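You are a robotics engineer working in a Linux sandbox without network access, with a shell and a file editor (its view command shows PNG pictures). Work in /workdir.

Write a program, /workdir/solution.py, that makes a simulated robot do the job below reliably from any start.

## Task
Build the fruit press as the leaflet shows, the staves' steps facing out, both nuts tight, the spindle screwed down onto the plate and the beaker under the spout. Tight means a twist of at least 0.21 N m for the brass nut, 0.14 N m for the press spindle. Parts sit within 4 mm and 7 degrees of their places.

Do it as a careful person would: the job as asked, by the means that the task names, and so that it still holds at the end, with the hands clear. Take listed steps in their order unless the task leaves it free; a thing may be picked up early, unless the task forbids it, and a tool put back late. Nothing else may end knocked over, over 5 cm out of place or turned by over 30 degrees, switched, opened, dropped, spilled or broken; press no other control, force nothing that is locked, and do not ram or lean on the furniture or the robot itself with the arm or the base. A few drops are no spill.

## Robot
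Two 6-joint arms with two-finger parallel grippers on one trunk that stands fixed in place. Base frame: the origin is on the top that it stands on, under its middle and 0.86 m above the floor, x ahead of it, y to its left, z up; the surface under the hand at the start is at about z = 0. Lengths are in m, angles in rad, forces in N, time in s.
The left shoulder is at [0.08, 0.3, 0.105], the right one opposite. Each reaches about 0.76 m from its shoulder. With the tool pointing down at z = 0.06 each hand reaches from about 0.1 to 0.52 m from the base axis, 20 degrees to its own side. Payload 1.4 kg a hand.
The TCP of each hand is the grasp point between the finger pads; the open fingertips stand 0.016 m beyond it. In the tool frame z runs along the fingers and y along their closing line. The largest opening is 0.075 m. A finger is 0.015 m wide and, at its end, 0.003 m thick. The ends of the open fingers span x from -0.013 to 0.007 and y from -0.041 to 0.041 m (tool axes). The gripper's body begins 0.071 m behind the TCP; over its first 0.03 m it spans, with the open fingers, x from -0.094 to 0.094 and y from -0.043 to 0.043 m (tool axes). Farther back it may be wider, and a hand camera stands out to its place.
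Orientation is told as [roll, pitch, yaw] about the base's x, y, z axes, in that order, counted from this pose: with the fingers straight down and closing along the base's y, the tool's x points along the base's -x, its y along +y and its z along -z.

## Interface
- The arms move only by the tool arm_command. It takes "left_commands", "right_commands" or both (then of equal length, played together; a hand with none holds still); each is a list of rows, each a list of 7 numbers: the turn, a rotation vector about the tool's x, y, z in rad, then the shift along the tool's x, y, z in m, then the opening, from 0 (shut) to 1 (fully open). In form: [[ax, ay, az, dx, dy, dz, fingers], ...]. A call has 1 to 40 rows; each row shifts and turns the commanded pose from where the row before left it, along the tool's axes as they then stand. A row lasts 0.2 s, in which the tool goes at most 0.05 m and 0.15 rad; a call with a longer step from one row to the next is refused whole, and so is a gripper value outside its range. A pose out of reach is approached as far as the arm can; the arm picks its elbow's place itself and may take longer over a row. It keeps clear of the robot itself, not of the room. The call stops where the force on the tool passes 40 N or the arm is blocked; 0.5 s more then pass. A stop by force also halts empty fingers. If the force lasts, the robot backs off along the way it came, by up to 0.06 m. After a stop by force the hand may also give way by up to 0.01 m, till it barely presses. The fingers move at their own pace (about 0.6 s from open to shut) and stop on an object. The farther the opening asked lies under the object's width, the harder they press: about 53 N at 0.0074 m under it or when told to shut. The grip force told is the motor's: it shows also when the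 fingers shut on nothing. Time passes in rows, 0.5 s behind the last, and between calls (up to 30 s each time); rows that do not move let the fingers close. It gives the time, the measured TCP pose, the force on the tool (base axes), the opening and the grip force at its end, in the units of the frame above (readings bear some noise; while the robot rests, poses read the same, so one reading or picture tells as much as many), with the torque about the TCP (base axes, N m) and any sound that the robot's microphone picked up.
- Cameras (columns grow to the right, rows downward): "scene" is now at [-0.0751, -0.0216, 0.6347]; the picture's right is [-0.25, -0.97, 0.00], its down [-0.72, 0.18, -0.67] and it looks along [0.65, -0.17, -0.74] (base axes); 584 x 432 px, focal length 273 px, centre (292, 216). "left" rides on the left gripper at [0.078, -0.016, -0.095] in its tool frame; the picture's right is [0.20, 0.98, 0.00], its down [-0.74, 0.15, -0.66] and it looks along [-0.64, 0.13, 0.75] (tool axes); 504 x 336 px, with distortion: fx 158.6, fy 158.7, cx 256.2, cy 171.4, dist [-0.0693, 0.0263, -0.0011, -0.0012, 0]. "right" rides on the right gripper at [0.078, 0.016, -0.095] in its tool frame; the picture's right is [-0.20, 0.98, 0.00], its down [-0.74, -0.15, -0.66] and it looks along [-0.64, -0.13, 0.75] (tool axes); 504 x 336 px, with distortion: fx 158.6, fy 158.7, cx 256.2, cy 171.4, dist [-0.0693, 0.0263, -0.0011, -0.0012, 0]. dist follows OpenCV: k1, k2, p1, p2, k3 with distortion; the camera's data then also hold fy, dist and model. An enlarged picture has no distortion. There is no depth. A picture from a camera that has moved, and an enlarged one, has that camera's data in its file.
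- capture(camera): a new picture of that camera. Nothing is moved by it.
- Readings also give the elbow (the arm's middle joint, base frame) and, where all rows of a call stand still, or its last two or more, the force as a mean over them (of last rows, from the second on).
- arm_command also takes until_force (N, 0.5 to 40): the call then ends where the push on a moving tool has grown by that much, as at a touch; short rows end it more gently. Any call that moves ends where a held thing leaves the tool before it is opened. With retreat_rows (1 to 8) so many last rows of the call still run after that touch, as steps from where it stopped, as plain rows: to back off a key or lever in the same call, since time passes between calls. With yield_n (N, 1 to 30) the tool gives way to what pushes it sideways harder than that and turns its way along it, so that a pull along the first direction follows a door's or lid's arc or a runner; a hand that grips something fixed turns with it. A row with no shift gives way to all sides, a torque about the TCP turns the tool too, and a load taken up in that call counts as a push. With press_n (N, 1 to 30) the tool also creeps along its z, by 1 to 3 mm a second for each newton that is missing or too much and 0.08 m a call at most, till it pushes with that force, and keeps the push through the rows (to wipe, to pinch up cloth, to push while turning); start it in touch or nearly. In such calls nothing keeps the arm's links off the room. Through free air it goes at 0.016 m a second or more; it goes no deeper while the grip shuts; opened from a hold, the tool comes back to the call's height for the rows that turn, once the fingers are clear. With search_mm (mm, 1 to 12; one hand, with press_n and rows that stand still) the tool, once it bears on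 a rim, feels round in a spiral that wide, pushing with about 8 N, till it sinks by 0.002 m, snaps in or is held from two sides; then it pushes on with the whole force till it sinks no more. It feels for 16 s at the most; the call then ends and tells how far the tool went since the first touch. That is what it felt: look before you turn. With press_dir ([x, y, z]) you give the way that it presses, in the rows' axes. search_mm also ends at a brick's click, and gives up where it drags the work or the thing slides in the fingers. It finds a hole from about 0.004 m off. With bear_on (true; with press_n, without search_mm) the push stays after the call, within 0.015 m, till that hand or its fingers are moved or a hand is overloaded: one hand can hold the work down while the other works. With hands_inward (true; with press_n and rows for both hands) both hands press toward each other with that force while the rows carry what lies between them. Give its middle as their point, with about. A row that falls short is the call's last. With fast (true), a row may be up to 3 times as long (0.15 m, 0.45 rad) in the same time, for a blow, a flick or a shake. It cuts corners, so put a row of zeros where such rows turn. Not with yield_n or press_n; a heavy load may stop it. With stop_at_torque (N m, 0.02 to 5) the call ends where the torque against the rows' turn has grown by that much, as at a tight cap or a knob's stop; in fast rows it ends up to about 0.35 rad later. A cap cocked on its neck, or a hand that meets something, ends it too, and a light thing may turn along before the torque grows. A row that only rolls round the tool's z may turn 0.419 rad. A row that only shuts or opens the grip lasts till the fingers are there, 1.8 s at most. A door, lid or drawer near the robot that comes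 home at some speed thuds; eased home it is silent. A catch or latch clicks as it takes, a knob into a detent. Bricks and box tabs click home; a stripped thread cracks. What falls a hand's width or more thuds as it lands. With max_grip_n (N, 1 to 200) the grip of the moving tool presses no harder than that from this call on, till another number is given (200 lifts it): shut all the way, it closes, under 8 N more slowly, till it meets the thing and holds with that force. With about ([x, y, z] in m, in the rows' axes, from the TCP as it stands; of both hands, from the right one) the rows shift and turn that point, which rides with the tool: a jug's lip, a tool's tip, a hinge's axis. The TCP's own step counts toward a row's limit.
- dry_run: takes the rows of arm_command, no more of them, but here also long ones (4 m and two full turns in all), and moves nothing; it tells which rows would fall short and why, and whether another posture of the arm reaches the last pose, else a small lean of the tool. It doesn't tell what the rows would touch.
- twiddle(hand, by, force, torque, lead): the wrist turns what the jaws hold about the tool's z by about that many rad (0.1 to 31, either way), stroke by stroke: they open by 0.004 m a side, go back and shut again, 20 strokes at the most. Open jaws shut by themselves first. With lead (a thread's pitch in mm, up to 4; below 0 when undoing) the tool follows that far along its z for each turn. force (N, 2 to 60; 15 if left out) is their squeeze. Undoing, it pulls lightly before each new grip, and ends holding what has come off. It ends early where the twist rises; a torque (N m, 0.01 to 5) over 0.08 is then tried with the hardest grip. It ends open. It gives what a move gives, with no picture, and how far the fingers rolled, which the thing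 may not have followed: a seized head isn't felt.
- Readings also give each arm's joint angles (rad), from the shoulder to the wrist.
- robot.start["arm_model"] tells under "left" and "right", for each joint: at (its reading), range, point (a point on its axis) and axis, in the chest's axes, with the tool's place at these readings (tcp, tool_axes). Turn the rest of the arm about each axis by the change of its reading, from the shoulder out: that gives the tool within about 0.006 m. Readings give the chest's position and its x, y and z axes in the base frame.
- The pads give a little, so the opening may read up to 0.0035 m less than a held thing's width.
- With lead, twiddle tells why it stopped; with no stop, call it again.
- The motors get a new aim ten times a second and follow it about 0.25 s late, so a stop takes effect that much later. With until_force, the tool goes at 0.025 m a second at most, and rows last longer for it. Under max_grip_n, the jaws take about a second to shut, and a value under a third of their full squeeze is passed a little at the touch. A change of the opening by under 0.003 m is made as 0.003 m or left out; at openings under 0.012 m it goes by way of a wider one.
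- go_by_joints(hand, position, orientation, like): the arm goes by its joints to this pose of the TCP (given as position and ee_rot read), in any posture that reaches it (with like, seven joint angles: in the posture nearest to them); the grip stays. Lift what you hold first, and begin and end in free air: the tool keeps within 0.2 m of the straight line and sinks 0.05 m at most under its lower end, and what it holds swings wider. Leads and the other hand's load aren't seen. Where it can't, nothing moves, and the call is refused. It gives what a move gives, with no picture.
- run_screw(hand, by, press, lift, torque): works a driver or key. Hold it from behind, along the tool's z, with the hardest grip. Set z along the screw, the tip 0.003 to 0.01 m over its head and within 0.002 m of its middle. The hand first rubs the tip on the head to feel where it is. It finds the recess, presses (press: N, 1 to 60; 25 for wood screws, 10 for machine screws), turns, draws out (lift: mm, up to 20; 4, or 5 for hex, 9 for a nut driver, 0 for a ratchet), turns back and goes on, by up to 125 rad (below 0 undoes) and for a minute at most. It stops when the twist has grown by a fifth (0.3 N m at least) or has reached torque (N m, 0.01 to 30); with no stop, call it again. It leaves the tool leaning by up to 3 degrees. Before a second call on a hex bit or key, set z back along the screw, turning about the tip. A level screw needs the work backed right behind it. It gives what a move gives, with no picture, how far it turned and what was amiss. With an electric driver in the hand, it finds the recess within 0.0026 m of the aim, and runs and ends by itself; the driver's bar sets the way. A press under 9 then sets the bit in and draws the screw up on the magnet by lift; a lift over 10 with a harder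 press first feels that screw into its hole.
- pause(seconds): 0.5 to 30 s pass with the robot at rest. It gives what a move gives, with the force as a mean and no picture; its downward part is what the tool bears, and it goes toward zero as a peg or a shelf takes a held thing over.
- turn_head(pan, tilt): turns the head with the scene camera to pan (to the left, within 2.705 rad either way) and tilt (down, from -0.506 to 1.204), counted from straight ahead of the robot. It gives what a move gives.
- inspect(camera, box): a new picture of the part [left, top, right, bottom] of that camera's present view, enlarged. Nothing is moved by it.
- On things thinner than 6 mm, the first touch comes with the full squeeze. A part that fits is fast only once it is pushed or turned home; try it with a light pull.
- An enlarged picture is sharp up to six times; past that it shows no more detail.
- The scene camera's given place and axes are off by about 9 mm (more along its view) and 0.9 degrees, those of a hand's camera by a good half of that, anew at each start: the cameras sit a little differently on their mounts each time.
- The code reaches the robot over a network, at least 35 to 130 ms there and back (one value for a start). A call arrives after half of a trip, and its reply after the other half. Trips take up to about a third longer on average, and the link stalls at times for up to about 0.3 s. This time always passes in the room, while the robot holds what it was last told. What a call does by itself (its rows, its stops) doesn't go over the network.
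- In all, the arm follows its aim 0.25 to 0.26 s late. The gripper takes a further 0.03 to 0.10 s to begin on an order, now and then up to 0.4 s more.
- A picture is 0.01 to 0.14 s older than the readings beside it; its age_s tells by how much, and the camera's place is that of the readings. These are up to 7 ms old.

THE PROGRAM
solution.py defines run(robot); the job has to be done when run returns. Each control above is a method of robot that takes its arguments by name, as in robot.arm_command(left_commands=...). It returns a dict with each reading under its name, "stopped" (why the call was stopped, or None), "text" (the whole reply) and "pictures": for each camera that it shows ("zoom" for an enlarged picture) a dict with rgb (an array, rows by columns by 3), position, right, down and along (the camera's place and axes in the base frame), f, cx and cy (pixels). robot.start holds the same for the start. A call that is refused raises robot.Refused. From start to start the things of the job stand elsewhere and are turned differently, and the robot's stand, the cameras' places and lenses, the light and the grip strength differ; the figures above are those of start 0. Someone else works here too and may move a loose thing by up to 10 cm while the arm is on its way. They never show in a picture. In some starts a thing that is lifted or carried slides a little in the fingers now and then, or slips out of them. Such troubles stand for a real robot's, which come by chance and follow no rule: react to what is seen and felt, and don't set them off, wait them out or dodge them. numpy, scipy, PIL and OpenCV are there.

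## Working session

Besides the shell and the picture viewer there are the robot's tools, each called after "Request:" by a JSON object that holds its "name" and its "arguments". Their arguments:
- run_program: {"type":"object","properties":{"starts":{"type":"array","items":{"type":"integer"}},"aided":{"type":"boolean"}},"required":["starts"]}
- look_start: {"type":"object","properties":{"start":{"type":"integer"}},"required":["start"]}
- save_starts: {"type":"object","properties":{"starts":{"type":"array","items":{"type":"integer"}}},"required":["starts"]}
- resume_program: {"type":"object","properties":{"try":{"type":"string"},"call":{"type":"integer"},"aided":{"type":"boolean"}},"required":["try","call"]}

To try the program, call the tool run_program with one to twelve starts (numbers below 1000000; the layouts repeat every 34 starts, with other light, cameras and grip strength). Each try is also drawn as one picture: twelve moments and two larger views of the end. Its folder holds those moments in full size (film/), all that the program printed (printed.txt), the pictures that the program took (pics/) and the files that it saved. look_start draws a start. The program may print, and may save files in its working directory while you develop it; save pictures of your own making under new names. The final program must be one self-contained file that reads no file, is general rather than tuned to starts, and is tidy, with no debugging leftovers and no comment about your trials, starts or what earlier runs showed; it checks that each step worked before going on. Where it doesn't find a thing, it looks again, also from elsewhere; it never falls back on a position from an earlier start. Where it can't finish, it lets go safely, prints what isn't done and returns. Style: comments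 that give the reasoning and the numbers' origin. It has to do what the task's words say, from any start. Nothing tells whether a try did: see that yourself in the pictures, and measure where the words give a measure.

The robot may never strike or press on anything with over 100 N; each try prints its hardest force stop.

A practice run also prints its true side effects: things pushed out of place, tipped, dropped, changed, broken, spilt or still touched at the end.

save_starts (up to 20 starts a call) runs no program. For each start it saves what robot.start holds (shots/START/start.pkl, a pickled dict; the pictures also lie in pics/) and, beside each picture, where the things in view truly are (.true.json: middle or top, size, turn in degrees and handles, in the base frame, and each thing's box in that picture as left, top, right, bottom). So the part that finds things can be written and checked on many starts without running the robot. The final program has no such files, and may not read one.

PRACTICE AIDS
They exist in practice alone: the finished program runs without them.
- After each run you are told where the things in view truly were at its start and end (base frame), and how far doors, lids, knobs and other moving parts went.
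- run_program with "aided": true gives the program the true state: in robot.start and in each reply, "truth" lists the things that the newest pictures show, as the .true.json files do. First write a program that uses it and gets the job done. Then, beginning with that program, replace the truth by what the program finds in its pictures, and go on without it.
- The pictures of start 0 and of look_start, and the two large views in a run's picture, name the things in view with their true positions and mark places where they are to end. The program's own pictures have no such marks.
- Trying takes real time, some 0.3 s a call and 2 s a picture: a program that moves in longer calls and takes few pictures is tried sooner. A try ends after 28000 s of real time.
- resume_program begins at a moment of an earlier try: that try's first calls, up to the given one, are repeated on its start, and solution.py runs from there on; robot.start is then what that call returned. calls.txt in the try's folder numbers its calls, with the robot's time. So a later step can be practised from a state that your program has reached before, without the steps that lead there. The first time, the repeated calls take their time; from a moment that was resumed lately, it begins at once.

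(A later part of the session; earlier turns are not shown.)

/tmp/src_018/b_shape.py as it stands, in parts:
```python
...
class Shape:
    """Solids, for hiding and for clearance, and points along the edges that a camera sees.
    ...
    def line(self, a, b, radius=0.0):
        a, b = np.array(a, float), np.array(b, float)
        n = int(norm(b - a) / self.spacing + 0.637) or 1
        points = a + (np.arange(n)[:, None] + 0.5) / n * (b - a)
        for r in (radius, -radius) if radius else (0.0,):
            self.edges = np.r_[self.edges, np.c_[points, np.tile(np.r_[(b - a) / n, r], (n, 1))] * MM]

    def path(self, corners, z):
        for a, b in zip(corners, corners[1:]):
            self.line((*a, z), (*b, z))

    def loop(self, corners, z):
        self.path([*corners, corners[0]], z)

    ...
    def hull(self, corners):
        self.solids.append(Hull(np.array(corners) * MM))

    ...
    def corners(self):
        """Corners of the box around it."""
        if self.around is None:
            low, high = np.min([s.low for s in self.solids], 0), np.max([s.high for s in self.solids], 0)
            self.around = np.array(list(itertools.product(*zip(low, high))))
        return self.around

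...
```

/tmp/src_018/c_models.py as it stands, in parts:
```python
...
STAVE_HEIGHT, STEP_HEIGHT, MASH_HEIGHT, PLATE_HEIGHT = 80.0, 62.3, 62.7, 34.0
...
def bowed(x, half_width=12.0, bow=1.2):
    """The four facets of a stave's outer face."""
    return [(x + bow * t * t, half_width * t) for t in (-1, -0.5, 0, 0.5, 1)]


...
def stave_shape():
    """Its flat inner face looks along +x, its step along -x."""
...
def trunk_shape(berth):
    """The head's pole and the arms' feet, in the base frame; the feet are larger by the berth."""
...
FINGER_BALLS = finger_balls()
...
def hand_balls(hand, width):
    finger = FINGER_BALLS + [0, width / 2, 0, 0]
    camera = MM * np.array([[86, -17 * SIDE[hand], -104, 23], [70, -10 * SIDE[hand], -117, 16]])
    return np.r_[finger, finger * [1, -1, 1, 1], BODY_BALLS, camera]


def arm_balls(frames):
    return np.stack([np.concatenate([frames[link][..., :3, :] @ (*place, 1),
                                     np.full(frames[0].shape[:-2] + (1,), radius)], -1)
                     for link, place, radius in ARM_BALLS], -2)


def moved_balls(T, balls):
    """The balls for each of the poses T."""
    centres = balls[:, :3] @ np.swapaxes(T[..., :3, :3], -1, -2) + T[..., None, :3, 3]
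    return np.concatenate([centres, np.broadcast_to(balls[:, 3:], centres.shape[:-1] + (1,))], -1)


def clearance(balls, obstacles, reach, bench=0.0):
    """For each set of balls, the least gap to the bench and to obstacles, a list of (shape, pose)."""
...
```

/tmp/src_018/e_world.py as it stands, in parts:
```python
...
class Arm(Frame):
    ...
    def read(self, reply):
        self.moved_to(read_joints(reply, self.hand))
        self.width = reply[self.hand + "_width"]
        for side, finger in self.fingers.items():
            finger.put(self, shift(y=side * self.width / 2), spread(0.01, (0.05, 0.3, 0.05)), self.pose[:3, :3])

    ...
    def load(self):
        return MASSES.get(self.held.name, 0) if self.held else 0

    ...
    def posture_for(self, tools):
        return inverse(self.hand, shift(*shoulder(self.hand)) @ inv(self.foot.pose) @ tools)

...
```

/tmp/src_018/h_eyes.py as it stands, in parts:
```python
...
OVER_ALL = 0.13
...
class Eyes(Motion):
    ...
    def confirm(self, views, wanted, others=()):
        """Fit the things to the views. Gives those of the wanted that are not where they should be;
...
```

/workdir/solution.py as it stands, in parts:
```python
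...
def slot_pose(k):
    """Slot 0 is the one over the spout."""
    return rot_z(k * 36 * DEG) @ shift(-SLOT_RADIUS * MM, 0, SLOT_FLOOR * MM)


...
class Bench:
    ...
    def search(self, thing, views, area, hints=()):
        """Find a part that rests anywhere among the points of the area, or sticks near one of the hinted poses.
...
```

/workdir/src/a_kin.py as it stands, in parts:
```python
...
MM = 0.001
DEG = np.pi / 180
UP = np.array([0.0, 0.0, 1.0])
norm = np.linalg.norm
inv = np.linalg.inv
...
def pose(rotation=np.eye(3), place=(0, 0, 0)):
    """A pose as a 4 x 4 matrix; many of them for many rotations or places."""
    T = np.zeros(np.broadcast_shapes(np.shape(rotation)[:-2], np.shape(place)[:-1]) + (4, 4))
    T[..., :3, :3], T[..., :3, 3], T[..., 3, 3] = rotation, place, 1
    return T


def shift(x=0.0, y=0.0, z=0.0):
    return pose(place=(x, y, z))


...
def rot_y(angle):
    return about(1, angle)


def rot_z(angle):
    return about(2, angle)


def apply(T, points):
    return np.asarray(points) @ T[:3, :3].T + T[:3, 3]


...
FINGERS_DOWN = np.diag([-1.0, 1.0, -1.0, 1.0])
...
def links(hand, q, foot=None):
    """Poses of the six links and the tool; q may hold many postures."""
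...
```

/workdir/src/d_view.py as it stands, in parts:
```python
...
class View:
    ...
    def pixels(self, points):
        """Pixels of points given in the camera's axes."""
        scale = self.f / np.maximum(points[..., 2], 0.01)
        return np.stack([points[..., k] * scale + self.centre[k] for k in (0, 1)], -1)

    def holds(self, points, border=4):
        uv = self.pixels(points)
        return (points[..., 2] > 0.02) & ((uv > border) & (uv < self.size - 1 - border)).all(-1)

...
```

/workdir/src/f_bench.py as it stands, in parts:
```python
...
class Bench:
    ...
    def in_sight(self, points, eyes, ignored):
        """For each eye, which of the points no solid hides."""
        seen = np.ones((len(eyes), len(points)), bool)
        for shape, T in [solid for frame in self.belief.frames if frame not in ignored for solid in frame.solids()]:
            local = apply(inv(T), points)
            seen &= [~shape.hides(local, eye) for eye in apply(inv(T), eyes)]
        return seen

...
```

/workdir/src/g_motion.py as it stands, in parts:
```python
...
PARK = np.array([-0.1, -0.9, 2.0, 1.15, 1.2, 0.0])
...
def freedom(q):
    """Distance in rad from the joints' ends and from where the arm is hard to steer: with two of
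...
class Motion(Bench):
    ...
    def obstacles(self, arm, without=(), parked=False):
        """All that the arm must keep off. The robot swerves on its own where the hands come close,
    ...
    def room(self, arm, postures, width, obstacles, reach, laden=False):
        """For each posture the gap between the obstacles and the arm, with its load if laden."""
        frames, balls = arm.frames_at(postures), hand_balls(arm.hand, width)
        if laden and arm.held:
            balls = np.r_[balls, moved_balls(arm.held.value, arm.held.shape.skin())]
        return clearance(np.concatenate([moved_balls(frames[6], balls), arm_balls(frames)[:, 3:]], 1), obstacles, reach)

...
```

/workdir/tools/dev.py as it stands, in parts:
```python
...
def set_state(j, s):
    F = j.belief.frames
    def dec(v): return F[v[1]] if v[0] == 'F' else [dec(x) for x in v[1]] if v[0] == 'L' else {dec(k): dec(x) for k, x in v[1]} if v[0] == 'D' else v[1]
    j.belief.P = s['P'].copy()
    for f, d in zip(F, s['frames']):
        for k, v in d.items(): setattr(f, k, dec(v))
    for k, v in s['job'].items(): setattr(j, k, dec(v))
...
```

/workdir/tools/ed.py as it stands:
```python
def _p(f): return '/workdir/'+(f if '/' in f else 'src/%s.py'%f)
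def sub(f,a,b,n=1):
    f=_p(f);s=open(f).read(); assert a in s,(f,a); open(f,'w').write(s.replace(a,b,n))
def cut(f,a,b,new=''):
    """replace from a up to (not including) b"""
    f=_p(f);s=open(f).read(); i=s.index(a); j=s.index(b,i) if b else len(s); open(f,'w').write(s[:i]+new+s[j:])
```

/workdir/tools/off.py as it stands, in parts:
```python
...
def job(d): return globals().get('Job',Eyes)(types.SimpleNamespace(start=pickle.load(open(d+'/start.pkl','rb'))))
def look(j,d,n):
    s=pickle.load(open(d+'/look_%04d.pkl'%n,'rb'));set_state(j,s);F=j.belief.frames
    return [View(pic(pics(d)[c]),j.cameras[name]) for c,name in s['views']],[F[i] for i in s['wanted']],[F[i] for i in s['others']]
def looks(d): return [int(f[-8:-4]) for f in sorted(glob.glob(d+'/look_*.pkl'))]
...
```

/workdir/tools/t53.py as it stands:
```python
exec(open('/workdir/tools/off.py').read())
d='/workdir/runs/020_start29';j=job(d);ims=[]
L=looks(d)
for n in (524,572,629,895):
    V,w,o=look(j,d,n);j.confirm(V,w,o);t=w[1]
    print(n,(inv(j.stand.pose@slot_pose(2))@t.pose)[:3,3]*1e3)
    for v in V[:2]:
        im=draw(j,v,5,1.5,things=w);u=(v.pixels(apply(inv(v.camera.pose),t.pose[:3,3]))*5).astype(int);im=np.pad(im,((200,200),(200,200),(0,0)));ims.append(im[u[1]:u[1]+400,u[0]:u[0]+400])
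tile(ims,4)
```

View /workdir/v/a.png

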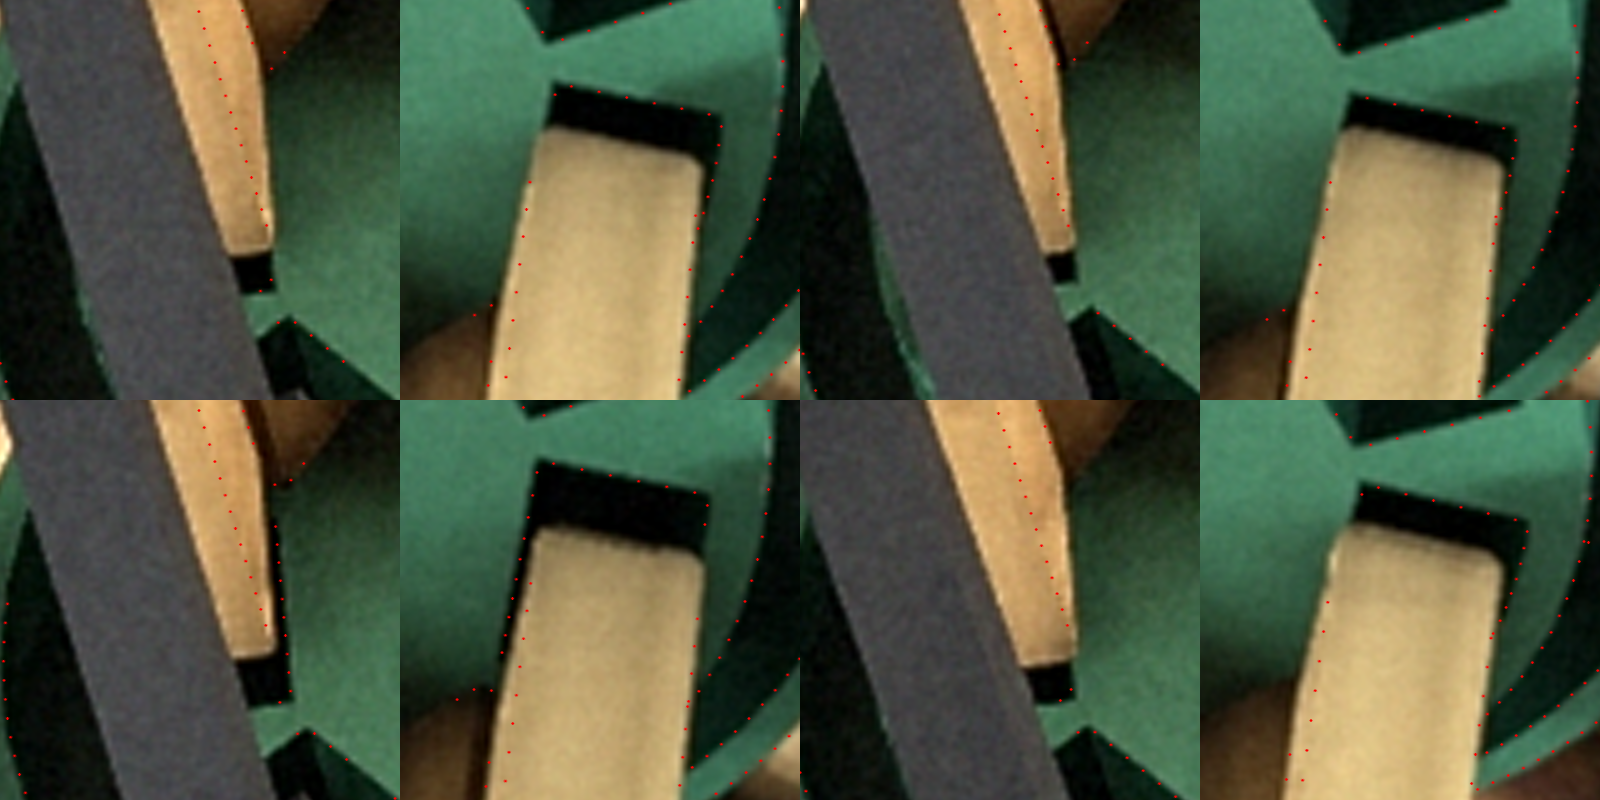

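```bash
cd /workdir && sed -n 1,52p src/c_models.py; grep -n -A24 "def stave_shape" src/c_models.py | cut -d- -f2-; cat src/b_shape.py
```

```text
# ---------------------------------------------------------------- what the things look like

# All sizes are in mm and were measured by fitting these outlines to close pictures of the parts.
# A part's origin is the middle of its foot; the stand's is under the middle of its ring.
MAT_TOP, BOARD_TOP, RING_TOP, SLOT_FLOOR = 12.0, 18.0, 91.3, 75.2
SLOT_RADIUS, POST_Y, POST_TOP, STUD_TOP, BEAKER_X = 51.0, 93.1, 191.4, 219.0, -105.0
STAVE_HEIGHT, STEP_HEIGHT, MASH_HEIGHT, PLATE_HEIGHT = 80.0, 62.3, 62.7, 34.0
BEAM_HEIGHT, BUSH_HEIGHT, NUT_HEIGHT, HOLDER = 17.8, 24.0, 14.0, (-58.5, -85.0, 47.0)
NUT_PITCH, SPINDLE_PITCH, PLATE_TOP = 1.25, 4.0, RING_TOP + MASH_HEIGHT + PLATE_HEIGHT


def bowed(x, half_width=12.0, bow=1.2):
    """The four facets of a stave's outer face."""
    return [(x + bow * t * t, half_width * t) for t in (-1, -0.5, 0, 0.5, 1)]


def slot_pose(k):
    """Slot 0 is the one over the spout."""
    return rot_z(k * 36 * DEG) @ shift(-SLOT_RADIUS * MM, 0, SLOT_FLOOR * MM)


def stand_shape():
    s = Shape()
    s.tube(63.1, 71.2, RING_TOP, seen=False)
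    s.tube(76.9, 71.2, 86.2, bore=72.1, seen=False)
    for radius, z in ((63.1, RING_TOP), (76.9, 86.2), (72.1, 86.2), (76.9, 71.2)):
        s.circle(radius, z)
    for k in range(10):
        mouth = [(x - SLOT_RADIUS, y, 0) for x, y in [(7.4, 12.1), (7.4, -12.1)] + bowed(-7.4, 12.1)]
        s.loop(list(apply(rot_z(k * 36 * DEG), mouth)[:, :2]), RING_TOP)
    s.tube(39, BOARD_TOP, 71.2, seen=False)
    s.tube(53, BOARD_TOP, BOARD_TOP + 5, seen=False)
    s.box(-95.3, -74, -8.9, 8.9, 68, 70, seen=False)
    s.box(-77.6, -70.3, -36.1, 36.1, BOARD_TOP, 24.1, seen=False)
    for k in (1, -1):
        at = (0, k * POST_Y)
        s.tube(6.9, 24, POST_TOP, at=at, seen=False)
        s.line((*at, 26), (*at, POST_TOP), 6.9)
        s.circle(6.9, POST_TOP, at)
        s.tube(3.8, POST_TOP, STUD_TOP, at=at, seen=False)
        s.line((*at, POST_TOP), (*at, STUD_TOP - 2), 3.85)
        s.tube(11, BOARD_TOP, 24, at=at, seen=False)
        s.box(-95.3, -76, k * 6.0, k * 8.9, 68, 79.7, seen=False)
        s.path([(-77, k * 6.0), (-95.3, k * 6.0), (-95.3, k * 8.9), (-77, k * 8.9)], 79.7)
        guide = [(-77.6, k * 27.8), (-115, k * 27.8), (-135, k * 31.9), (-135, k * 36.1), (-70.3, k * 36.1)]
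        s.prism(guide, BOARD_TOP, 24.1, seen=False)
        s.path([(-77.6, 0)] + guide + [(-70.3, 0)], 24.1)
    s.spacing = 8
    s.slab(-170, 85, -112, 112, 0, BOARD_TOP, 3)
    return s


75:def stave_shape():
    """Its flat inner face looks along +x, its step along -x."""
    s = Shape()
    inner, outer, step, top = [(7.4, 11.9), (7.4, -11.9)], bowed(-7.4, 11.9), bowed(-1.3, 11.9), bowed(1.8, 11.9)
    s.prism(inner + outer, 0, STEP_HEIGHT, seen=False)
    s.hull([(*c, z) for c in inner + step for z in (10, 75.4)] + [(*c, STAVE_HEIGHT) for c in inner + top])
    s.loop(inner + top, STAVE_HEIGHT)
    s.path([step[0]] + outer + [step[-1]], STEP_HEIGHT)
    for k in (0, -1):
        s.line((*inner[k], 8), (*inner[k], STAVE_HEIGHT))
        s.line((*outer[k], 8), (*outer[k], STEP_HEIGHT))
        s.line((*step[k], STEP_HEIGHT), (*step[k], 75.4))
        s.line((*step[k], 75.4), (*top[k], STAVE_HEIGHT))
    return s


def hoop_shape():
    s = Shape()
    s.tube(57.6, 0, 14, bore=53.2)
    for k in (1, -1):
        s.box(-3.8, 3.8, k * 57, k * 74.8, 0, 14)
    return s


def sieve_shape():
# ---------------------------------------------------------------- shapes

class Hull:
    """A convex solid."""

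    bore = 0.0

    def __init__(self, corners):
        self.corners = np.asarray(corners, float)
        self.planes = np.unique(ConvexHull(self.corners).equations.round(7), axis=0)
        self.low, self.high = self.corners.min(0), self.corners.max(0)

    def distance(self, points):
        return (points @ self.planes[:, :3].T + self.planes[:, 3]).max(-1)

    def hides(self, points, eye):
        """Whether the solid, less a thin skin, lies between each point and an eye that is outside it."""
        a = points @ self.planes[:, :3].T + self.planes[:, 3] + 0.05 * MM
        b = self.planes[:, :3] @ eye + self.planes[:, 3] + 0.05 * MM
        t = a / np.where(a == b, 1e-12, a - b)
        return (np.where(a >= b, t, 0).max(1).clip(0) < np.where(a < b, t, 1).min(1).clip(None, 1)) & (b.max() > 0)


class Tube:
    """An upright cylinder, hollow where it has a bore."""

    def __init__(self, radius, bore, bottom, top, at):
        self.radius, self.bore, self.at = radius, bore, np.asarray(at)
        self.low, self.high = np.r_[self.at - radius, bottom], np.r_[self.at + radius, top]
        self.corners = np.array([(*(self.at + polar(radius, a)), z) for a in range(0, 360, 15) for z in (bottom, top)])

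    def distance(self, points):
        r = norm(points[:, :2] - self.at, axis=1)
        side = np.maximum(r - self.radius, self.bore - r) if self.bore else r - self.radius
        end = np.maximum(self.low[2] - points[:, 2], points[:, 2] - self.high[2])
        return np.where((side > 0) & (end > 0), np.hypot(side, end), np.maximum(side, end))

    def hides(self, points, eye):
        skin = 0.05 * MM
        ray, p = eye - points + 1e-12, points[:, :2] - self.at
        ends = np.array([self.low[2] + skin - points[:, 2], self.high[2] - skin - points[:, 2]]) / ray[:, 2]
        t0, t1 = ends.min(0).clip(0), ends.max(0).clip(None, 1)
        nearest = np.clip(-(p * ray[:, :2]).sum(1) / (ray[:, :2] ** 2).sum(1), t0, t1)
        r0, r1, least = (norm(p + t[:, None] * ray[:, :2], axis=1) for t in (t0, t1, nearest))
        return (t0 < t1) & (least < self.radius - skin) & (np.maximum(r0, r1) > self.bore + skin)


class Balls:
    """A solid made of balls, each given by x, y, z and radius."""

    def __init__(self, balls):
        self.centres, self.radii = balls[:, :3], balls[:, 3]
        self.low, self.high = (self.centres - balls[:, 3:]).min(0), (self.centres + balls[:, 3:]).max(0)

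    def distance(self, points):
        return (cdist(points, self.centres) - self.radii).min(1)

    def hides(self, points, eye):
        return self.crossed(points, eye).any(1)

    def crossed(self, points, eye):
        rays, centres = points - eye, self.centres - eye
        ahead = unit(rays) @ centres.T
        nearest = np.clip(ahead, 0, norm(rays, axis=1, keepdims=True))
        return (centres ** 2).sum(1) - 2 * ahead * nearest + nearest ** 2 < self.radii ** 2


class Shape:
    """Solids, for hiding and for clearance, and points along the edges that a camera sees.

    It is built in mm and kept in m. An edge point has a place, the piece of edge that it stands
    for, and a radius: that of a round side, whose outline depends on where it is seen from.
    The first so many edge points may be faint, showing only against the background; the others
    may have a ripple of some length, like a thread.
    """

    def __init__(self, spacing=2.5):
        self.spacing = spacing
        self.solids = []
        self.edges = np.zeros((0, 7))
        self.faint, self.ripple = 0, 0.0
        self.around = self.balls = None

    def line(self, a, b, radius=0.0):
        a, b = np.array(a, float), np.array(b, float)
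        n = int(norm(b - a) / self.spacing + 0.637) or 1
        points = a + (np.arange(n)[:, None] + 0.5) / n * (b - a)
        for r in (radius, -radius) if radius else (0.0,):
            self.edges = np.r_[self.edges, np.c_[points, np.tile(np.r_[(b - a) / n, r], (n, 1))] * MM]

    def path(self, corners, z):
        for a, b in zip(corners, corners[1:]):
            self.line((*a, z), (*b, z))

    def loop(self, corners, z):
        self.path([*corners, corners[0]], z)

    def circle(self, radius, z, at=(0, 0)):
        n = max(16, int(2 * np.pi * radius / self.spacing))
        a = np.arange(n) * 2 * np.pi / n
        x, y, step = radius * np.cos(a), radius * np.sin(a), 2 * np.pi / n
        ring = np.c_[x + at[0], y + at[1], np.full(n, z), -y * step, x * step, np.zeros((n, 2))]
        self.edges = np.r_[self.edges, ring * MM]

    def hull(self, corners):
        self.solids.append(Hull(np.array(corners) * MM))

    def prism(self, corners, bottom, top, seen=True):
        self.hull([(*c, z) for c in corners for z in (bottom, top)])
        if seen:
            self.loop(corners, top)
            self.loop(corners, bottom)
            for c in corners:
                self.line((*c, bottom), (*c, top))

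    def box(self, x0, x1, y0, y1, bottom, top, seen=True):
        self.prism([(x0, y0), (x1, y0), (x1, y1), (x0, y1)], bottom, top, seen)

    def slab(self, x0, x1, y0, y1, bottom, top, r, seen=True):
        """A box whose edges are rounded by r."""
        corners = [(x0 + r, y0 + r), (x1 - r, y0 + r), (x1 - r, y1 - r), (x0 + r, y1 - r)]
        core = np.array([(*c, z) for c in corners for z in (bottom + r, top - r)])
        self.hull(np.concatenate([core + d for d in np.r_[np.eye(3), -np.eye(3)] * r]))
        for a, b in zip(corners, corners[1:] + corners[:1]) if seen else ():
            for z in (bottom + r, top - r):
                self.line((*a, z), (*b, z), r)

    def tube(self, radius, bottom, top, bore=0.0, at=(0, 0), seen=True):
        self.solids.append(Tube(radius * MM, bore * MM, bottom * MM, top * MM, np.array(at) * MM))
        if seen:
            self.line((*at, bottom), (*at, top), radius)
            for z in (bottom, top):
                self.circle(radius, z, at)
                if bore:
                    self.circle(bore, z, at)

    def corners(self):
        """Corners of the box around it."""
        if self.around is None:
            low, high = np.min([s.low for s in self.solids], 0), np.max([s.high for s in self.solids], 0)
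            self.around = np.array(list(itertools.product(*zip(low, high))))
        return self.around

    def middle(self):
        return self.corners().mean(0)

    def radius(self):
        return norm(self.corners()[0] - self.middle())

    def skin(self):
        """Balls (x, y, z, radius) that stand for its surface while it is carried."""
        thin = self.edges[abs(self.edges[:, 6]) < 8 * MM][::3]
        corners = np.concatenate([solid.corners for solid in self.solids])
        return np.r_[np.c_[thin[:, :3], abs(thin[:, 6])], np.pad(corners, ((0, 0), (0, 1)))]

    def outline(self, eye):
        """The edge points as they lie for an eye at that place."""
        points, along, radius = self.edges[:, :3], unit(self.edges[:, 3:6]), self.edges[:, 6:]
        ray = eye - points
        ray -= along * (ray * along).sum(1, keepdims=True)
        sine = np.clip(abs(radius) / norm(ray, axis=1, keepdims=True), 0, 1)
        return points + abs(radius) * sine * unit(ray) + radius * np.sqrt(1 - sine ** 2) * np.cross(along, unit(ray))

    def hides(self, points, eye):
        hidden = np.zeros(len(points), bool)
        if self.balls is None:
            self.balls = Balls(np.array([(*(s.low + s.high) / 2, norm(s.high - s.low) / 2) for s in self.solids]))
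        for i in np.flatnonzero(self.balls.crossed(points, eye).any(0)):
            hidden |= self.solids[i].hides(points, eye)
        return hidden

    def distance(self, points, radii, reach):
        """Gap between each ball and the solids, as far as it is under reach."""
        out = np.full(len(points), reach)
        low, high = points - radii[:, None] - reach, points + radii[:, None] + reach
        for s in self.solids:
            near = np.flatnonzero(low[:, 2] < s.high[2])
            near = near[((high[near] > s.low) & (low[near] < s.high)).all(1)]
            if len(near):
                out[near] = np.minimum(out[near], s.distance(points[near]) - radii[near])
        return out


def polar(radius, degrees):
    return radius * np.cos(degrees * DEG), radius * np.sin(degrees * DEG)
```

```bash
cd /workdir && cat > tools/t54.py <<'E'
exec(open('/workdir/tools/off.py').read())
from scipy.ndimage import map_coordinates
out=[]
for s in map(int,sys.argv[1:]):
  d='/workdir/runs/020_start%d'%s;j=job(d)
  calls=[int(l.split()[0]) for l in open(d+'/log.txt') if 'JOINT 0.2 stave' in l or 'JOINT 1 stave' in l][:20]
  for n in calls:
    if n not in looks(d): continue
    V,w,o=look(j,d,n)
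    if j.confirm(V,w,o): continue
    t=w[1]
    for v in V:
        T=inv(v.camera.pose)@t.pose;eye=inv(T)[:3,3];z=np.arange(-5,9,.1)
        for k,(p,nrm) in enumerate([([(x,11.9) for x in range(-3,5)],(0,1)),([(x,-11.9) for x in range(-3,5)],(0,-1)),([(7.4,y) for y in range(-8,9,2)],(1,0)),([(-7.3,y) for y in range(-4,5)],(-1,0))]):
            e=eye[:2]*1e3-np.mean(p,0);a=e@nrm
            if a<0.35*norm(e): continue
            X=np.array([[(*q,h) for h in z] for q in p])*MM
            if not j.in_sight(apply(t.pose,X[:,60]),[v.camera.pose[:3,3]],[t])[0].all() or not v.holds(apply(T,X[:,0])).all(): continue
            uv=v.pixels(apply(T,X));I=np.stack([map_coordinates(v.rgb[...,c].astype('f4'),[uv[...,1],uv[...,0]],order=1).mean(0) for c in range(3)],1)
            g=norm(I[6:]-I[:-6],axis=1);i=g.argmax()
            out.append((k,v.camera is j.head,np.arctan2(eye[2]*1e3,a)/DEG,z[i+3],g[i]))
pickle.dump(out,open('/tmp/foot_%s.pkl'%sys.argv[1],'wb'))
E
export OMP_NUM_THREADS=1; time ( python tools/t54.py 22 23 24 & python tools/t54.py 26 28 31 & wait ); python - <<'E'
import pickle,numpy as np
o=np.array(pickle.load(open('/tmp/foot_22.pkl','rb'))+pickle.load(open('/tmp/foot_26.pkl','rb')))
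for face in ((0,1),(2,),(3,)):
 for cam in (0,1):
  for a in range(0,90,10):
    m=np.isin(o[:,0],face)&(o[:,1]==cam)&(o[:,2]>=a)&(o[:,2]<a+10)
    if m.sum()>1: print(face,cam,a,m.sum(),np.percentile(o[m,3],(10,50,90)).round(1),np.median(o[m,4]).round())
E
```

```text
(0, 1) 0 20 34 [-3.3  0.6  1. ] 71.0
(0, 1) 0 30 37 [-0.   0.9  1.6] 67.0
(0, 1) 0 40 58 [0.9 1.3 1.9] 67.0
(0, 1) 0 50 14 [1.2 1.5 1.9] 89.0
(0, 1) 1 40 2 [1.6 1.6 1.7] 92.0
(0, 1) 1 50 44 [1.2 1.5 2.1] 79.0
(0, 1) 1 60 25 [0.8 1.8 2.1] 53.0
(0, 1) 1 70 3 [-3.4  2.   2. ] 20.0
(2,) 0 10 11 [0.1 0.6 0.7] 58.0
(2,) 0 20 30 [-0.8  0.7  2. ] 64.0
(2,) 0 30 9 [-1.1  1.   2.2] 67.0
(2,) 0 40 4 [-1.1  0.3  1.2] 92.0
(2,) 1 40 18 [-2.3  1.2  2.2] 74.0
(2,) 1 50 23 [1.4 1.7 1.9] 61.0
(2,) 1 60 6 [1.  1.3 1.9] 93.0
(2,) 1 70 2 [1.3 1.6 2. ] 56.0
(3,) 0 10 2 [1.8 2.  2.2] 51.0
(3,) 0 20 16 [-0.   0.6  0.7] 52.0
(3,) 0 30 11 [-4.6  0.7  1. ] 80.0
(3,) 0 40 4 [1.  1.1 1.3] 33.0
(3,) 1 50 13 [1.3 1.5 1.7] 98.0
(3,) 1 60 14 [1.3 1.7 2.1] 73.0
real	0m16.174s
user	0m27.782s
sys	0m0.659s
```

```bash
cd /workdir && python - <<'E'
exec(open('tools/ed.py').read())
cut('c_models','def stave_shape():','def hoop_shape','''def stave_shape():
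    """Its flat inner face looks along +x, its step along -x. The edges of its foot are rounded."""
    s, r = Shape(), 2.1
    inner, outer, step, top = [(7.4, 11.9), (7.4, -11.9)], bowed(-7.4, 11.9), bowed(-1.3, 11.9), bowed(1.8, 11.9)
    sole = [(7.4 - r, 11.9 - r), (7.4 - r, r - 11.9)] + bowed(r - 7.4, 11.9 - r, 0.8)
    s.hull([(*c, z) for c in inner + outer for z in (r, STEP_HEIGHT)] + [(*c, 0) for c in sole])
    s.hull([(*c, z) for c in inner + step for z in (10, 75.4)] + [(*c, STAVE_HEIGHT) for c in inner + top])
    s.loop(inner + top, STAVE_HEIGHT)
    s.path([step[0]] + outer + [step[-1]], STEP_HEIGHT)
    for a, b in zip(sole, sole[1:] + sole[:1]):
        s.line((*a, r), (*b, r), r)
    for k in (0, -1):
        s.line((*inner[k], r), (*inner[k], STAVE_HEIGHT))
        s.line((*outer[k], r), (*outer[k], STEP_HEIGHT))
        s.line((*step[k], STEP_HEIGHT), (*step[k], 75.4))
        s.line((*step[k], 75.4), (*top[k], STAVE_HEIGHT))
    return s


''')
E
sed -i 's/print(n,(inv(j.stand.pose@slot_pose(2))/print(n,(inv(j.stand.pose@slot_pose(8))/; s/(524,572,629,895)/(489,507,895,995)/' tools/t53.py; rm -f v/a.png; python tools/t53.py; ls -d runs/016* runs/017*; grep -l dry_run exp/*.py; cat $(grep -l dry_run exp/*.py | tail -1) | head -40; ls runs/016_start*/ | head -20
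```

```text
489 [ 0.6 -2.  32.8]
507 [ 1.3  3.6 16.3]
895 [ 1.2  3.6 16. ]
995 [ 0.9 -3.4  0.6]
runs/016_start0
runs/016_start1
runs/016_start2
runs/017_start3
exp/dry.py
exp/e1.py
def run(robot):
    np.set_printoptions(precision=4,suppress=True,linewidth=200)
    r=robot.start
    for h in SIDE:
        T=reading(r,h);q=joints(r,h)
        print(h,(inv(T)@fk(h,q))[:3,3],vr((inv(T)@fk(h,q))[:3,:3]),ik(h,T)-q)
    def show(tag,r,h='left'):
        print(tag,r['time'],r[h+'_position'],r[h+'_ee_rot'],r[h+'_force'],r[h+'_joint angles'],r['stopped'],list(r['pictures']),round(time.time()%1000,1))
    r=robot.arm_command(left_commands=[[0,0,0,0,0,0,1]]);print(r['text']);print(r.keys())
    for i in range(3):
        r=robot.arm_command(left_commands=[[0,0,0,0,0,0,1]]);show('zero',r)
    print(robot.dry_run(left_commands=[[0,0,0,0,0,-.03,1]]*5)['text'])
    for i in range(12):
        r=robot.arm_command(left_commands=[[0,0,0,0,0,-.002,1]]);show('up2',r)
    for i in range(12):
        r=robot.arm_command(left_commands=[[0,0,0,0,0,.002,1]]);show('down2',r)
    for i in range(10):
        r=robot.arm_command(left_commands=[[0,0,0,0,.002,0,1]]);show('y2',r)
    for i in range(10):
        r=robot.arm_command(left_commands=[[0,0,0,0,-.002,0,1]]);show('-y2',r)
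    for i in range(10):
        r=robot.arm_command(left_commands=[[0,0,0,.002,0,0,1]]);show('-x2',r)
    for i in range(10):
        r=robot.arm_command(left_commands=[[0,0,0,-.002,0,0,1]]);show('x2',r)
    r=robot.arm_command(left_commands=[[0,0,0,0,0,-.03,1]]*4);print(r['text'])
    r=robot.arm_command(left_commands=[[0,0,0,0,0,.01,1]]);show('after',r)
    r=robot.capture(camera='left');print(r['text'],r.keys(),{k:v for k,v in r['pictures']['left'].items() if k!='rgb'},time.time()%1000)
    r=robot.inspect(camera='left',box=[0,0,504,336]);print(r['text'],{k:(v if k!='rgb' else v.shape) for k,v in r['pictures']['zoom'].items()},time.time()%1000)
    r=robot.inspect(camera='left',box=[150,100,350,250]);print(r['text'],{k:(v if k!='rgb' else v.shape) for k,v in r['pictures']['zoom'].items()},time.time()%1000)
    r=robot.turn_head(pan=0,tilt=1.0);print(r['text'],list(r['pictures']))
runs/016_start0/:
calls.txt
dry.pkl
film
film.png
pics
printed.txt
solution.py

runs/016_start1/:
calls.txt
dry.pkl
film
film.png
pics
printed.txt
solution.py

runs/016_start2/:
calls.txt
```

```bash
cd /workdir && cat > tools/t55.py <<'E'
exec(open('/workdir/tools/off.py').read())
import re
for s in map(int,sys.argv[1:]):
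  d='/workdir/runs/020_start%d'%s;j=job(d);o_=[]
  L=[l for l in open(d+'/log.txt') if 'JOINT' in l and 'stave' in l]
  for l,l2 in zip(L,L[1:]):
    if 'JOINT 0.2' not in l: continue
    n=int(l.split()[0]);old=np.array(re.search(r'\[(.*?)\]',l).group(1).split(),float);nx=np.array(re.search(r'\[(.*?)\]',l2).group(1).split(),float)
    V,w,o=look(j,d,n);j.confirm(V,w,o);t=w[1]
    p=min([(inv(j.stand.pose@slot_pose(k))@t.pose)[:3,3]*1e3 for k in range(10)],key=norm)
    o_.append('%.1f,%.1f%s'%(p[0]-old[3],p[1]-old[4],'*' if nx[5]>10 else ''))
  print(s,*o_[:18])
E
export OMP_NUM_THREADS=1; python tools/t55.py 22 23 24 25 & python tools/t55.py 26 27 30 & wait; python - <<'E'
import pickle,collections,re
D=pickle.load(open('/workdir/runs/016_start0/dry.pkl','rb'));print(len(D),type(D[0]),[type(x) for x in D[0]])
C=collections.Counter(re.sub(r'[-\d.]+','#',x) [:420] for e in D for x in e if isinstance(x,str))
for k,v in C.most_common(5): print(v,k)
E
tail -32 runs/016_start0/solution.py | head -0; grep -n -B12 -A6 "dry_run" runs/016_start0/solution.py | tail -24 | cut -c1-200
```

```text
26 -0.0,0.1* -0.1,-0.0 -0.1,-0.1* -0.0,-0.0 -0.1,-0.0 -0.1,0.1 -0.1,0.1 -0.1,0.0 -0.1,0.0 -0.0,-0.1 -0.1,-0.3
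27 -0.0,-0.1* -0.0,-0.1 -0.0,-0.1* -0.1,-0.1* 0.1,0.1* -0.0,-0.2* -0.0,-0.1 0.0,0.1* 0.1,-0.1 -0.0,-0.1 -0.1,0.1 -0.1,0.0 -0.1,0.1 -0.0,0.1 0.0,-0.0 0.1,0.2
30 -0.1,0.0 -0.0,-0.0 -0.1,0.2* -0.0,-0.1* -0.0,0.1 -0.0,-0.0 -0.1,0.0 -0.1,0.1 0.0,-0.1 -0.0,-0.0 -0.0,0.0
22 -0.0,0.1 -0.0,0.0* -0.1,0.1 -0.0,0.1* -0.0,-0.0 -0.1,0.0* -0.1,-0.0 0.1,0.1 -0.1,0.0 -0.1,0.3 0.1,-0.1 0.0,0.0 -0.0,-0.0
23 -0.0,0.1 0.0,-0.0 -0.1,-0.0* -0.1,-0.1* -0.1,-0.1 -0.0,-0.0 -0.0,-0.1 0.1,-0.2 -0.2,1.5 -0.0,0.0 -0.0,0.1* -0.0,0.1 0.0,0.0
24 -0.1,0.0 -0.0,0.0* -0.0,-0.0 0.1,-0.1* 0.0,-0.1 -0.0,0.0 -0.0,0.0 -0.0,0.1* -0.1,-0.0 -0.0,0.2 -0.0,0.0 -0.0,0.0 -0.1,0.0
25 -0.1,-0.0 -0.1,-0.1* -0.2,0.1 -0.0,-0.1 0.0,-0.1 -0.1,-0.0 -0.1,0.1 -0.1,0.1 0.0,0.0 -0.0,0.0 -0.0,-0.0* -0.0,-0.1* 0.0,-0.1
902 <class 'tuple'> [<class 'str'>, <class 'numpy.ndarray'>, <class 'numpy.ndarray'>, <class 'numpy.float64'>, <class 'dict'>]
451 right
451 left
2765-
2766-def run(robot):
2767-    rng = np.random.default_rng(int(abs(robot.start['pictures']['scene']['position'][0]) * 1e7)); out = []; tr = [(trunk_shape(), np.eye(4))]; t0 = _time.time()
2768-    for h in ('right', 'left'):
2769-        n = 30000; s = SIDE[h]
2770-        T = pose(place=rng.uniform((0.06, -0.12, 0.02), (0.28, 0.5, 0.2), (n, 3)) * [1, s, 1]) @ rot_z(rng.uniform(0, 7, n)) @ rot_y(rng.uniform(0, 1.3, n)) @ FINGERS_DOWN @ rot_z(rng.uniform(0, 
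2771-        q = inverse(h, T); ok = joint_room(q) > 0.06; T, q = T[ok][:4000], q[ok][:4000]; m = 0
2772-        for A, p in zip(T, q):
2773-            F = links(h, p); b = np.r_[moved_balls(A, hand_balls(h, .04)), arm_balls(F)[1:]]
2774-            g = clearance(b + [0, 0, 1, 0], [(tr[0][0], shift(z=1))], .1)
2775-            if (b[:, 2] - b[:, 3]).min() < 0 or not -0.005 < g < 0.08: continue
2776-            step = inv(read_pose(robot.start, h)) @ A
2777:            try: r = robot.dry_run(**{h + '_commands': [np.r_[turn_of(step[:3, :3]), step[:3, 3], .55].tolist()]})
2778-            except robot.Refused as e: r = dict(text='REFUSED %s' % e)
2779-            out.append((h, A, p, g, {k: v for k, v in r.items() if k != 'pictures'})); m += 1
2780-            if m > 450 or _time.time() - t0 > (130 if h == 'right' else 260): break
2781-    _pk.dump(out, open('dry.pkl', 'wb')); print(len(out), round(_time.time() - t0))
2782-
2783-
```

```bash
cd /workdir && cat > tools/t56.py <<'E'
exec(open('/workdir/tools/off.py').read())
import re
D=[e for s in range(3) for e in pickle.load(open('/workdir/runs/016_start%d/dry.pkl'%s,'rb'))]
print(D[0][4].keys())
C=collections.Counter(re.sub(r'[-\d.]+','#',e[4]['text'])[:330] for e in D)
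for k,v in C.most_common(4): print(v,k)
R=[]
for h,A,p,g,r in D:
    if r['text'].startswith('REF'): continue
    hb=moved_balls(A,hand_balls(h,.04));nf=2*len(FINGER_BALLS)
    gs=[clearance(b+[0,0,1,0],[(trunk_shape(0),shift(z=1))],.1)*1e3 for b in (hb[:nf],hb[nf:-7],hb[-7:],arm_balls(links(h,p))[3:])]
    R.append([*gs,'short' in r['text'] and 'itself' in r['text'] or 'body' in r['text'] or 'own' in r['text'].replace('down',''),abs(A[1,3])>.16])
R=np.array(R,float);R=R[R[:,5]>0]
for k,nm in enumerate(('finger','body','camera','arm')):
    m=np.delete(R[:,:4],k,1).min(1)>24
    print(nm,*['%d:%d/%d'%(a,R[m&(R[:,k]>=a)&(R[:,k]<a+3),4].sum(),(m&(R[:,k]>=a)&(R[:,k]<a+3)).sum()) for a in range(-9,30,3)])
E
python tools/t56.py
```

```text
dict_keys(['stopped', 'text', 'every row is in reach'])
2013 every row is in reach
130 right hand would fall short: row # (row #: the arm would meet the robot's body; short by # m and # rad; no clear posture reaches the last pose from here; it does with the tool turned by [#, #, #] rad about the base axes)
124 left hand would fall short: row # (row #: the arm would meet the robot's body; short by # m and # rad; no clear posture reaches the last pose from here; it does with the tool turned by [#, #, #] rad about the base axes)
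111 right hand would fall short: row # (row #: the arm would meet the robot's body; short by # m and # rad; another posture of the arm reaches the last pose)
finger -9:0/0 -6:2/2 -3:2/3 0:5/5 3:5/5 6:12/12 9:16/18 12:14/14 15:10/20 18:10/18 21:16/32 24:8/28 27:6/33
body -9:0/0 -6:0/0 -3:0/0 0:0/0 3:0/1 6:0/0 9:0/1 12:0/0 15:0/2 18:0/0 21:1/5 24:1/6 27:3/7
camera -9:0/0 -6:4/4 -3:3/3 0:5/7 3:13/14 6:10/16 9:4/10 12:5/17 15:4/16 18:1/11 21:4/20 24:6/26 27:1/18
arm -9:0/0 -6:0/0 -3:0/0 0:0/0 3:0/0 6:1/1 9:0/0 12:0/0 15:0/2 18:0/1 21:1/2 24:0/3 27:0/4
```

```bash
cd /workdir && cp -r src /tmp/src_020 && cat > tools/t57.py <<'E'
exec(open('/workdir/tools/off.py').read())
for s,k in ((22,1122),(27,1341),(23,1067)):
    d='/workdir/runs/020_start%d'%s;j=job(d);set_state(j,pickle.load(open(d+'/trouble_%d.pkl'%k,'rb')))
    t=[n for n in j.nuts if n not in j.seats][0];point=t.corners().mean(0);arm=j.arms['right'];rng=j.belief.rng;count=10000
    for near,far,slant,off in ((.2,.32,.7,(.2,.35)),(.2,.32,1.,(.2,.35)),(.2,.32,.7,(-.3,.35)),(.2,.32,1.,(-.3,.35))):
        heading, roll = rng.uniform(-np.pi, np.pi, (2, count))
        eyes = (shift(*point) @ rot_z(heading) @ rot_y(rng.uniform(0.1, slant, count)) @ FINGERS_DOWN @ rot_z(roll)
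                @ pose(place=-UP * rng.uniform(near, far, (count, 1))) @ rot_y(rng.uniform(*off, count)))
        tools = eyes @ shift(*-arm.mount[:3, 3]);q=arm.posture_for(tools[tools[:,2,3]>OVER_ALL]);a=len(q)
        q=q[(freedom(q) > 0.12) & (q[:, 1] > PARK[1]) & (abs(q[:, 0]) < 1.4)];b=len(q)
        q=q[:300];r=j.room(arm,q,arm.width,j.obstacles(arm),.04,True)>=.04 if b else np.zeros(0)
        print(s,slant,off,a,b,r.sum())
E
python tools/t57.py
```

```text
22 0.7 (0.2, 0.35) 5710 0 0.0
22 1.0 (0.2, 0.35) 4650 0 0.0
22 0.7 (-0.3, 0.35) 6944 206 121
22 1.0 (-0.3, 0.35) 5916 137 77
27 0.7 (0.2, 0.35) 5813 0 0.0
27 1.0 (0.2, 0.35) 4726 0 0.0
27 0.7 (-0.3, 0.35) 7022 254 121
27 1.0 (-0.3, 0.35) 5996 169 78
23 0.7 (0.2, 0.35) 6186 15 2
23 1.0 (0.2, 0.35) 5059 9 1
23 0.7 (-0.3, 0.35) 7335 325 157
23 1.0 (-0.3, 0.35) 6244 214 129
```

```bash
cd /workdir && sed -i 's/for near,far,slant,off in .*/for near,far,slant,off,side,low in ((.2,.32,.7,(.03,.35),0,.13),(.2,.32,.7,(.1,.35),.5,.13),(.2,.32,.7,(.2,.35),.5,.13),(.15,.27,.7,(.2,.35),0,.06),(.15,.27,.7,(.1,.35),0,.08)):/; s/@ rot_y(rng.uniform(\*off, count)))/@ rot_x(rng.uniform(-side,side,count))@ rot_y(rng.uniform(*off, count)))/; s/>OVER_ALL/>low/; s/print(s,slant,off/print(s,low,side,off/' tools/t57.py; python tools/t57.py
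```

```text
22 0.13 0 (0.03, 0.35) 6155 12 3
22 0.13 0.5 (0.1, 0.35) 6239 92 37
22 0.13 0.5 (0.2, 0.35) 6075 76 31
22 0.06 0 (0.2, 0.35) 7949 1157 2
22 0.08 0 (0.1, 0.35) 6329 651 23
27 0.13 0 (0.03, 0.35) 6245 24 8
27 0.13 0.5 (0.1, 0.35) 6340 145 70
27 0.13 0.5 (0.2, 0.35) 6177 121 55
27 0.06 0 (0.2, 0.35) 8028 1246 5
27 0.08 0 (0.1, 0.35) 6445 739 30
23 0.13 0 (0.03, 0.35) 6587 85 27
23 0.13 0.5 (0.1, 0.35) 6699 220 119
23 0.13 0.5 (0.2, 0.35) 6522 183 106
23 0.06 0 (0.2, 0.35) 8333 1468 14
23 0.08 0 (0.1, 0.35) 6821 927 35
```

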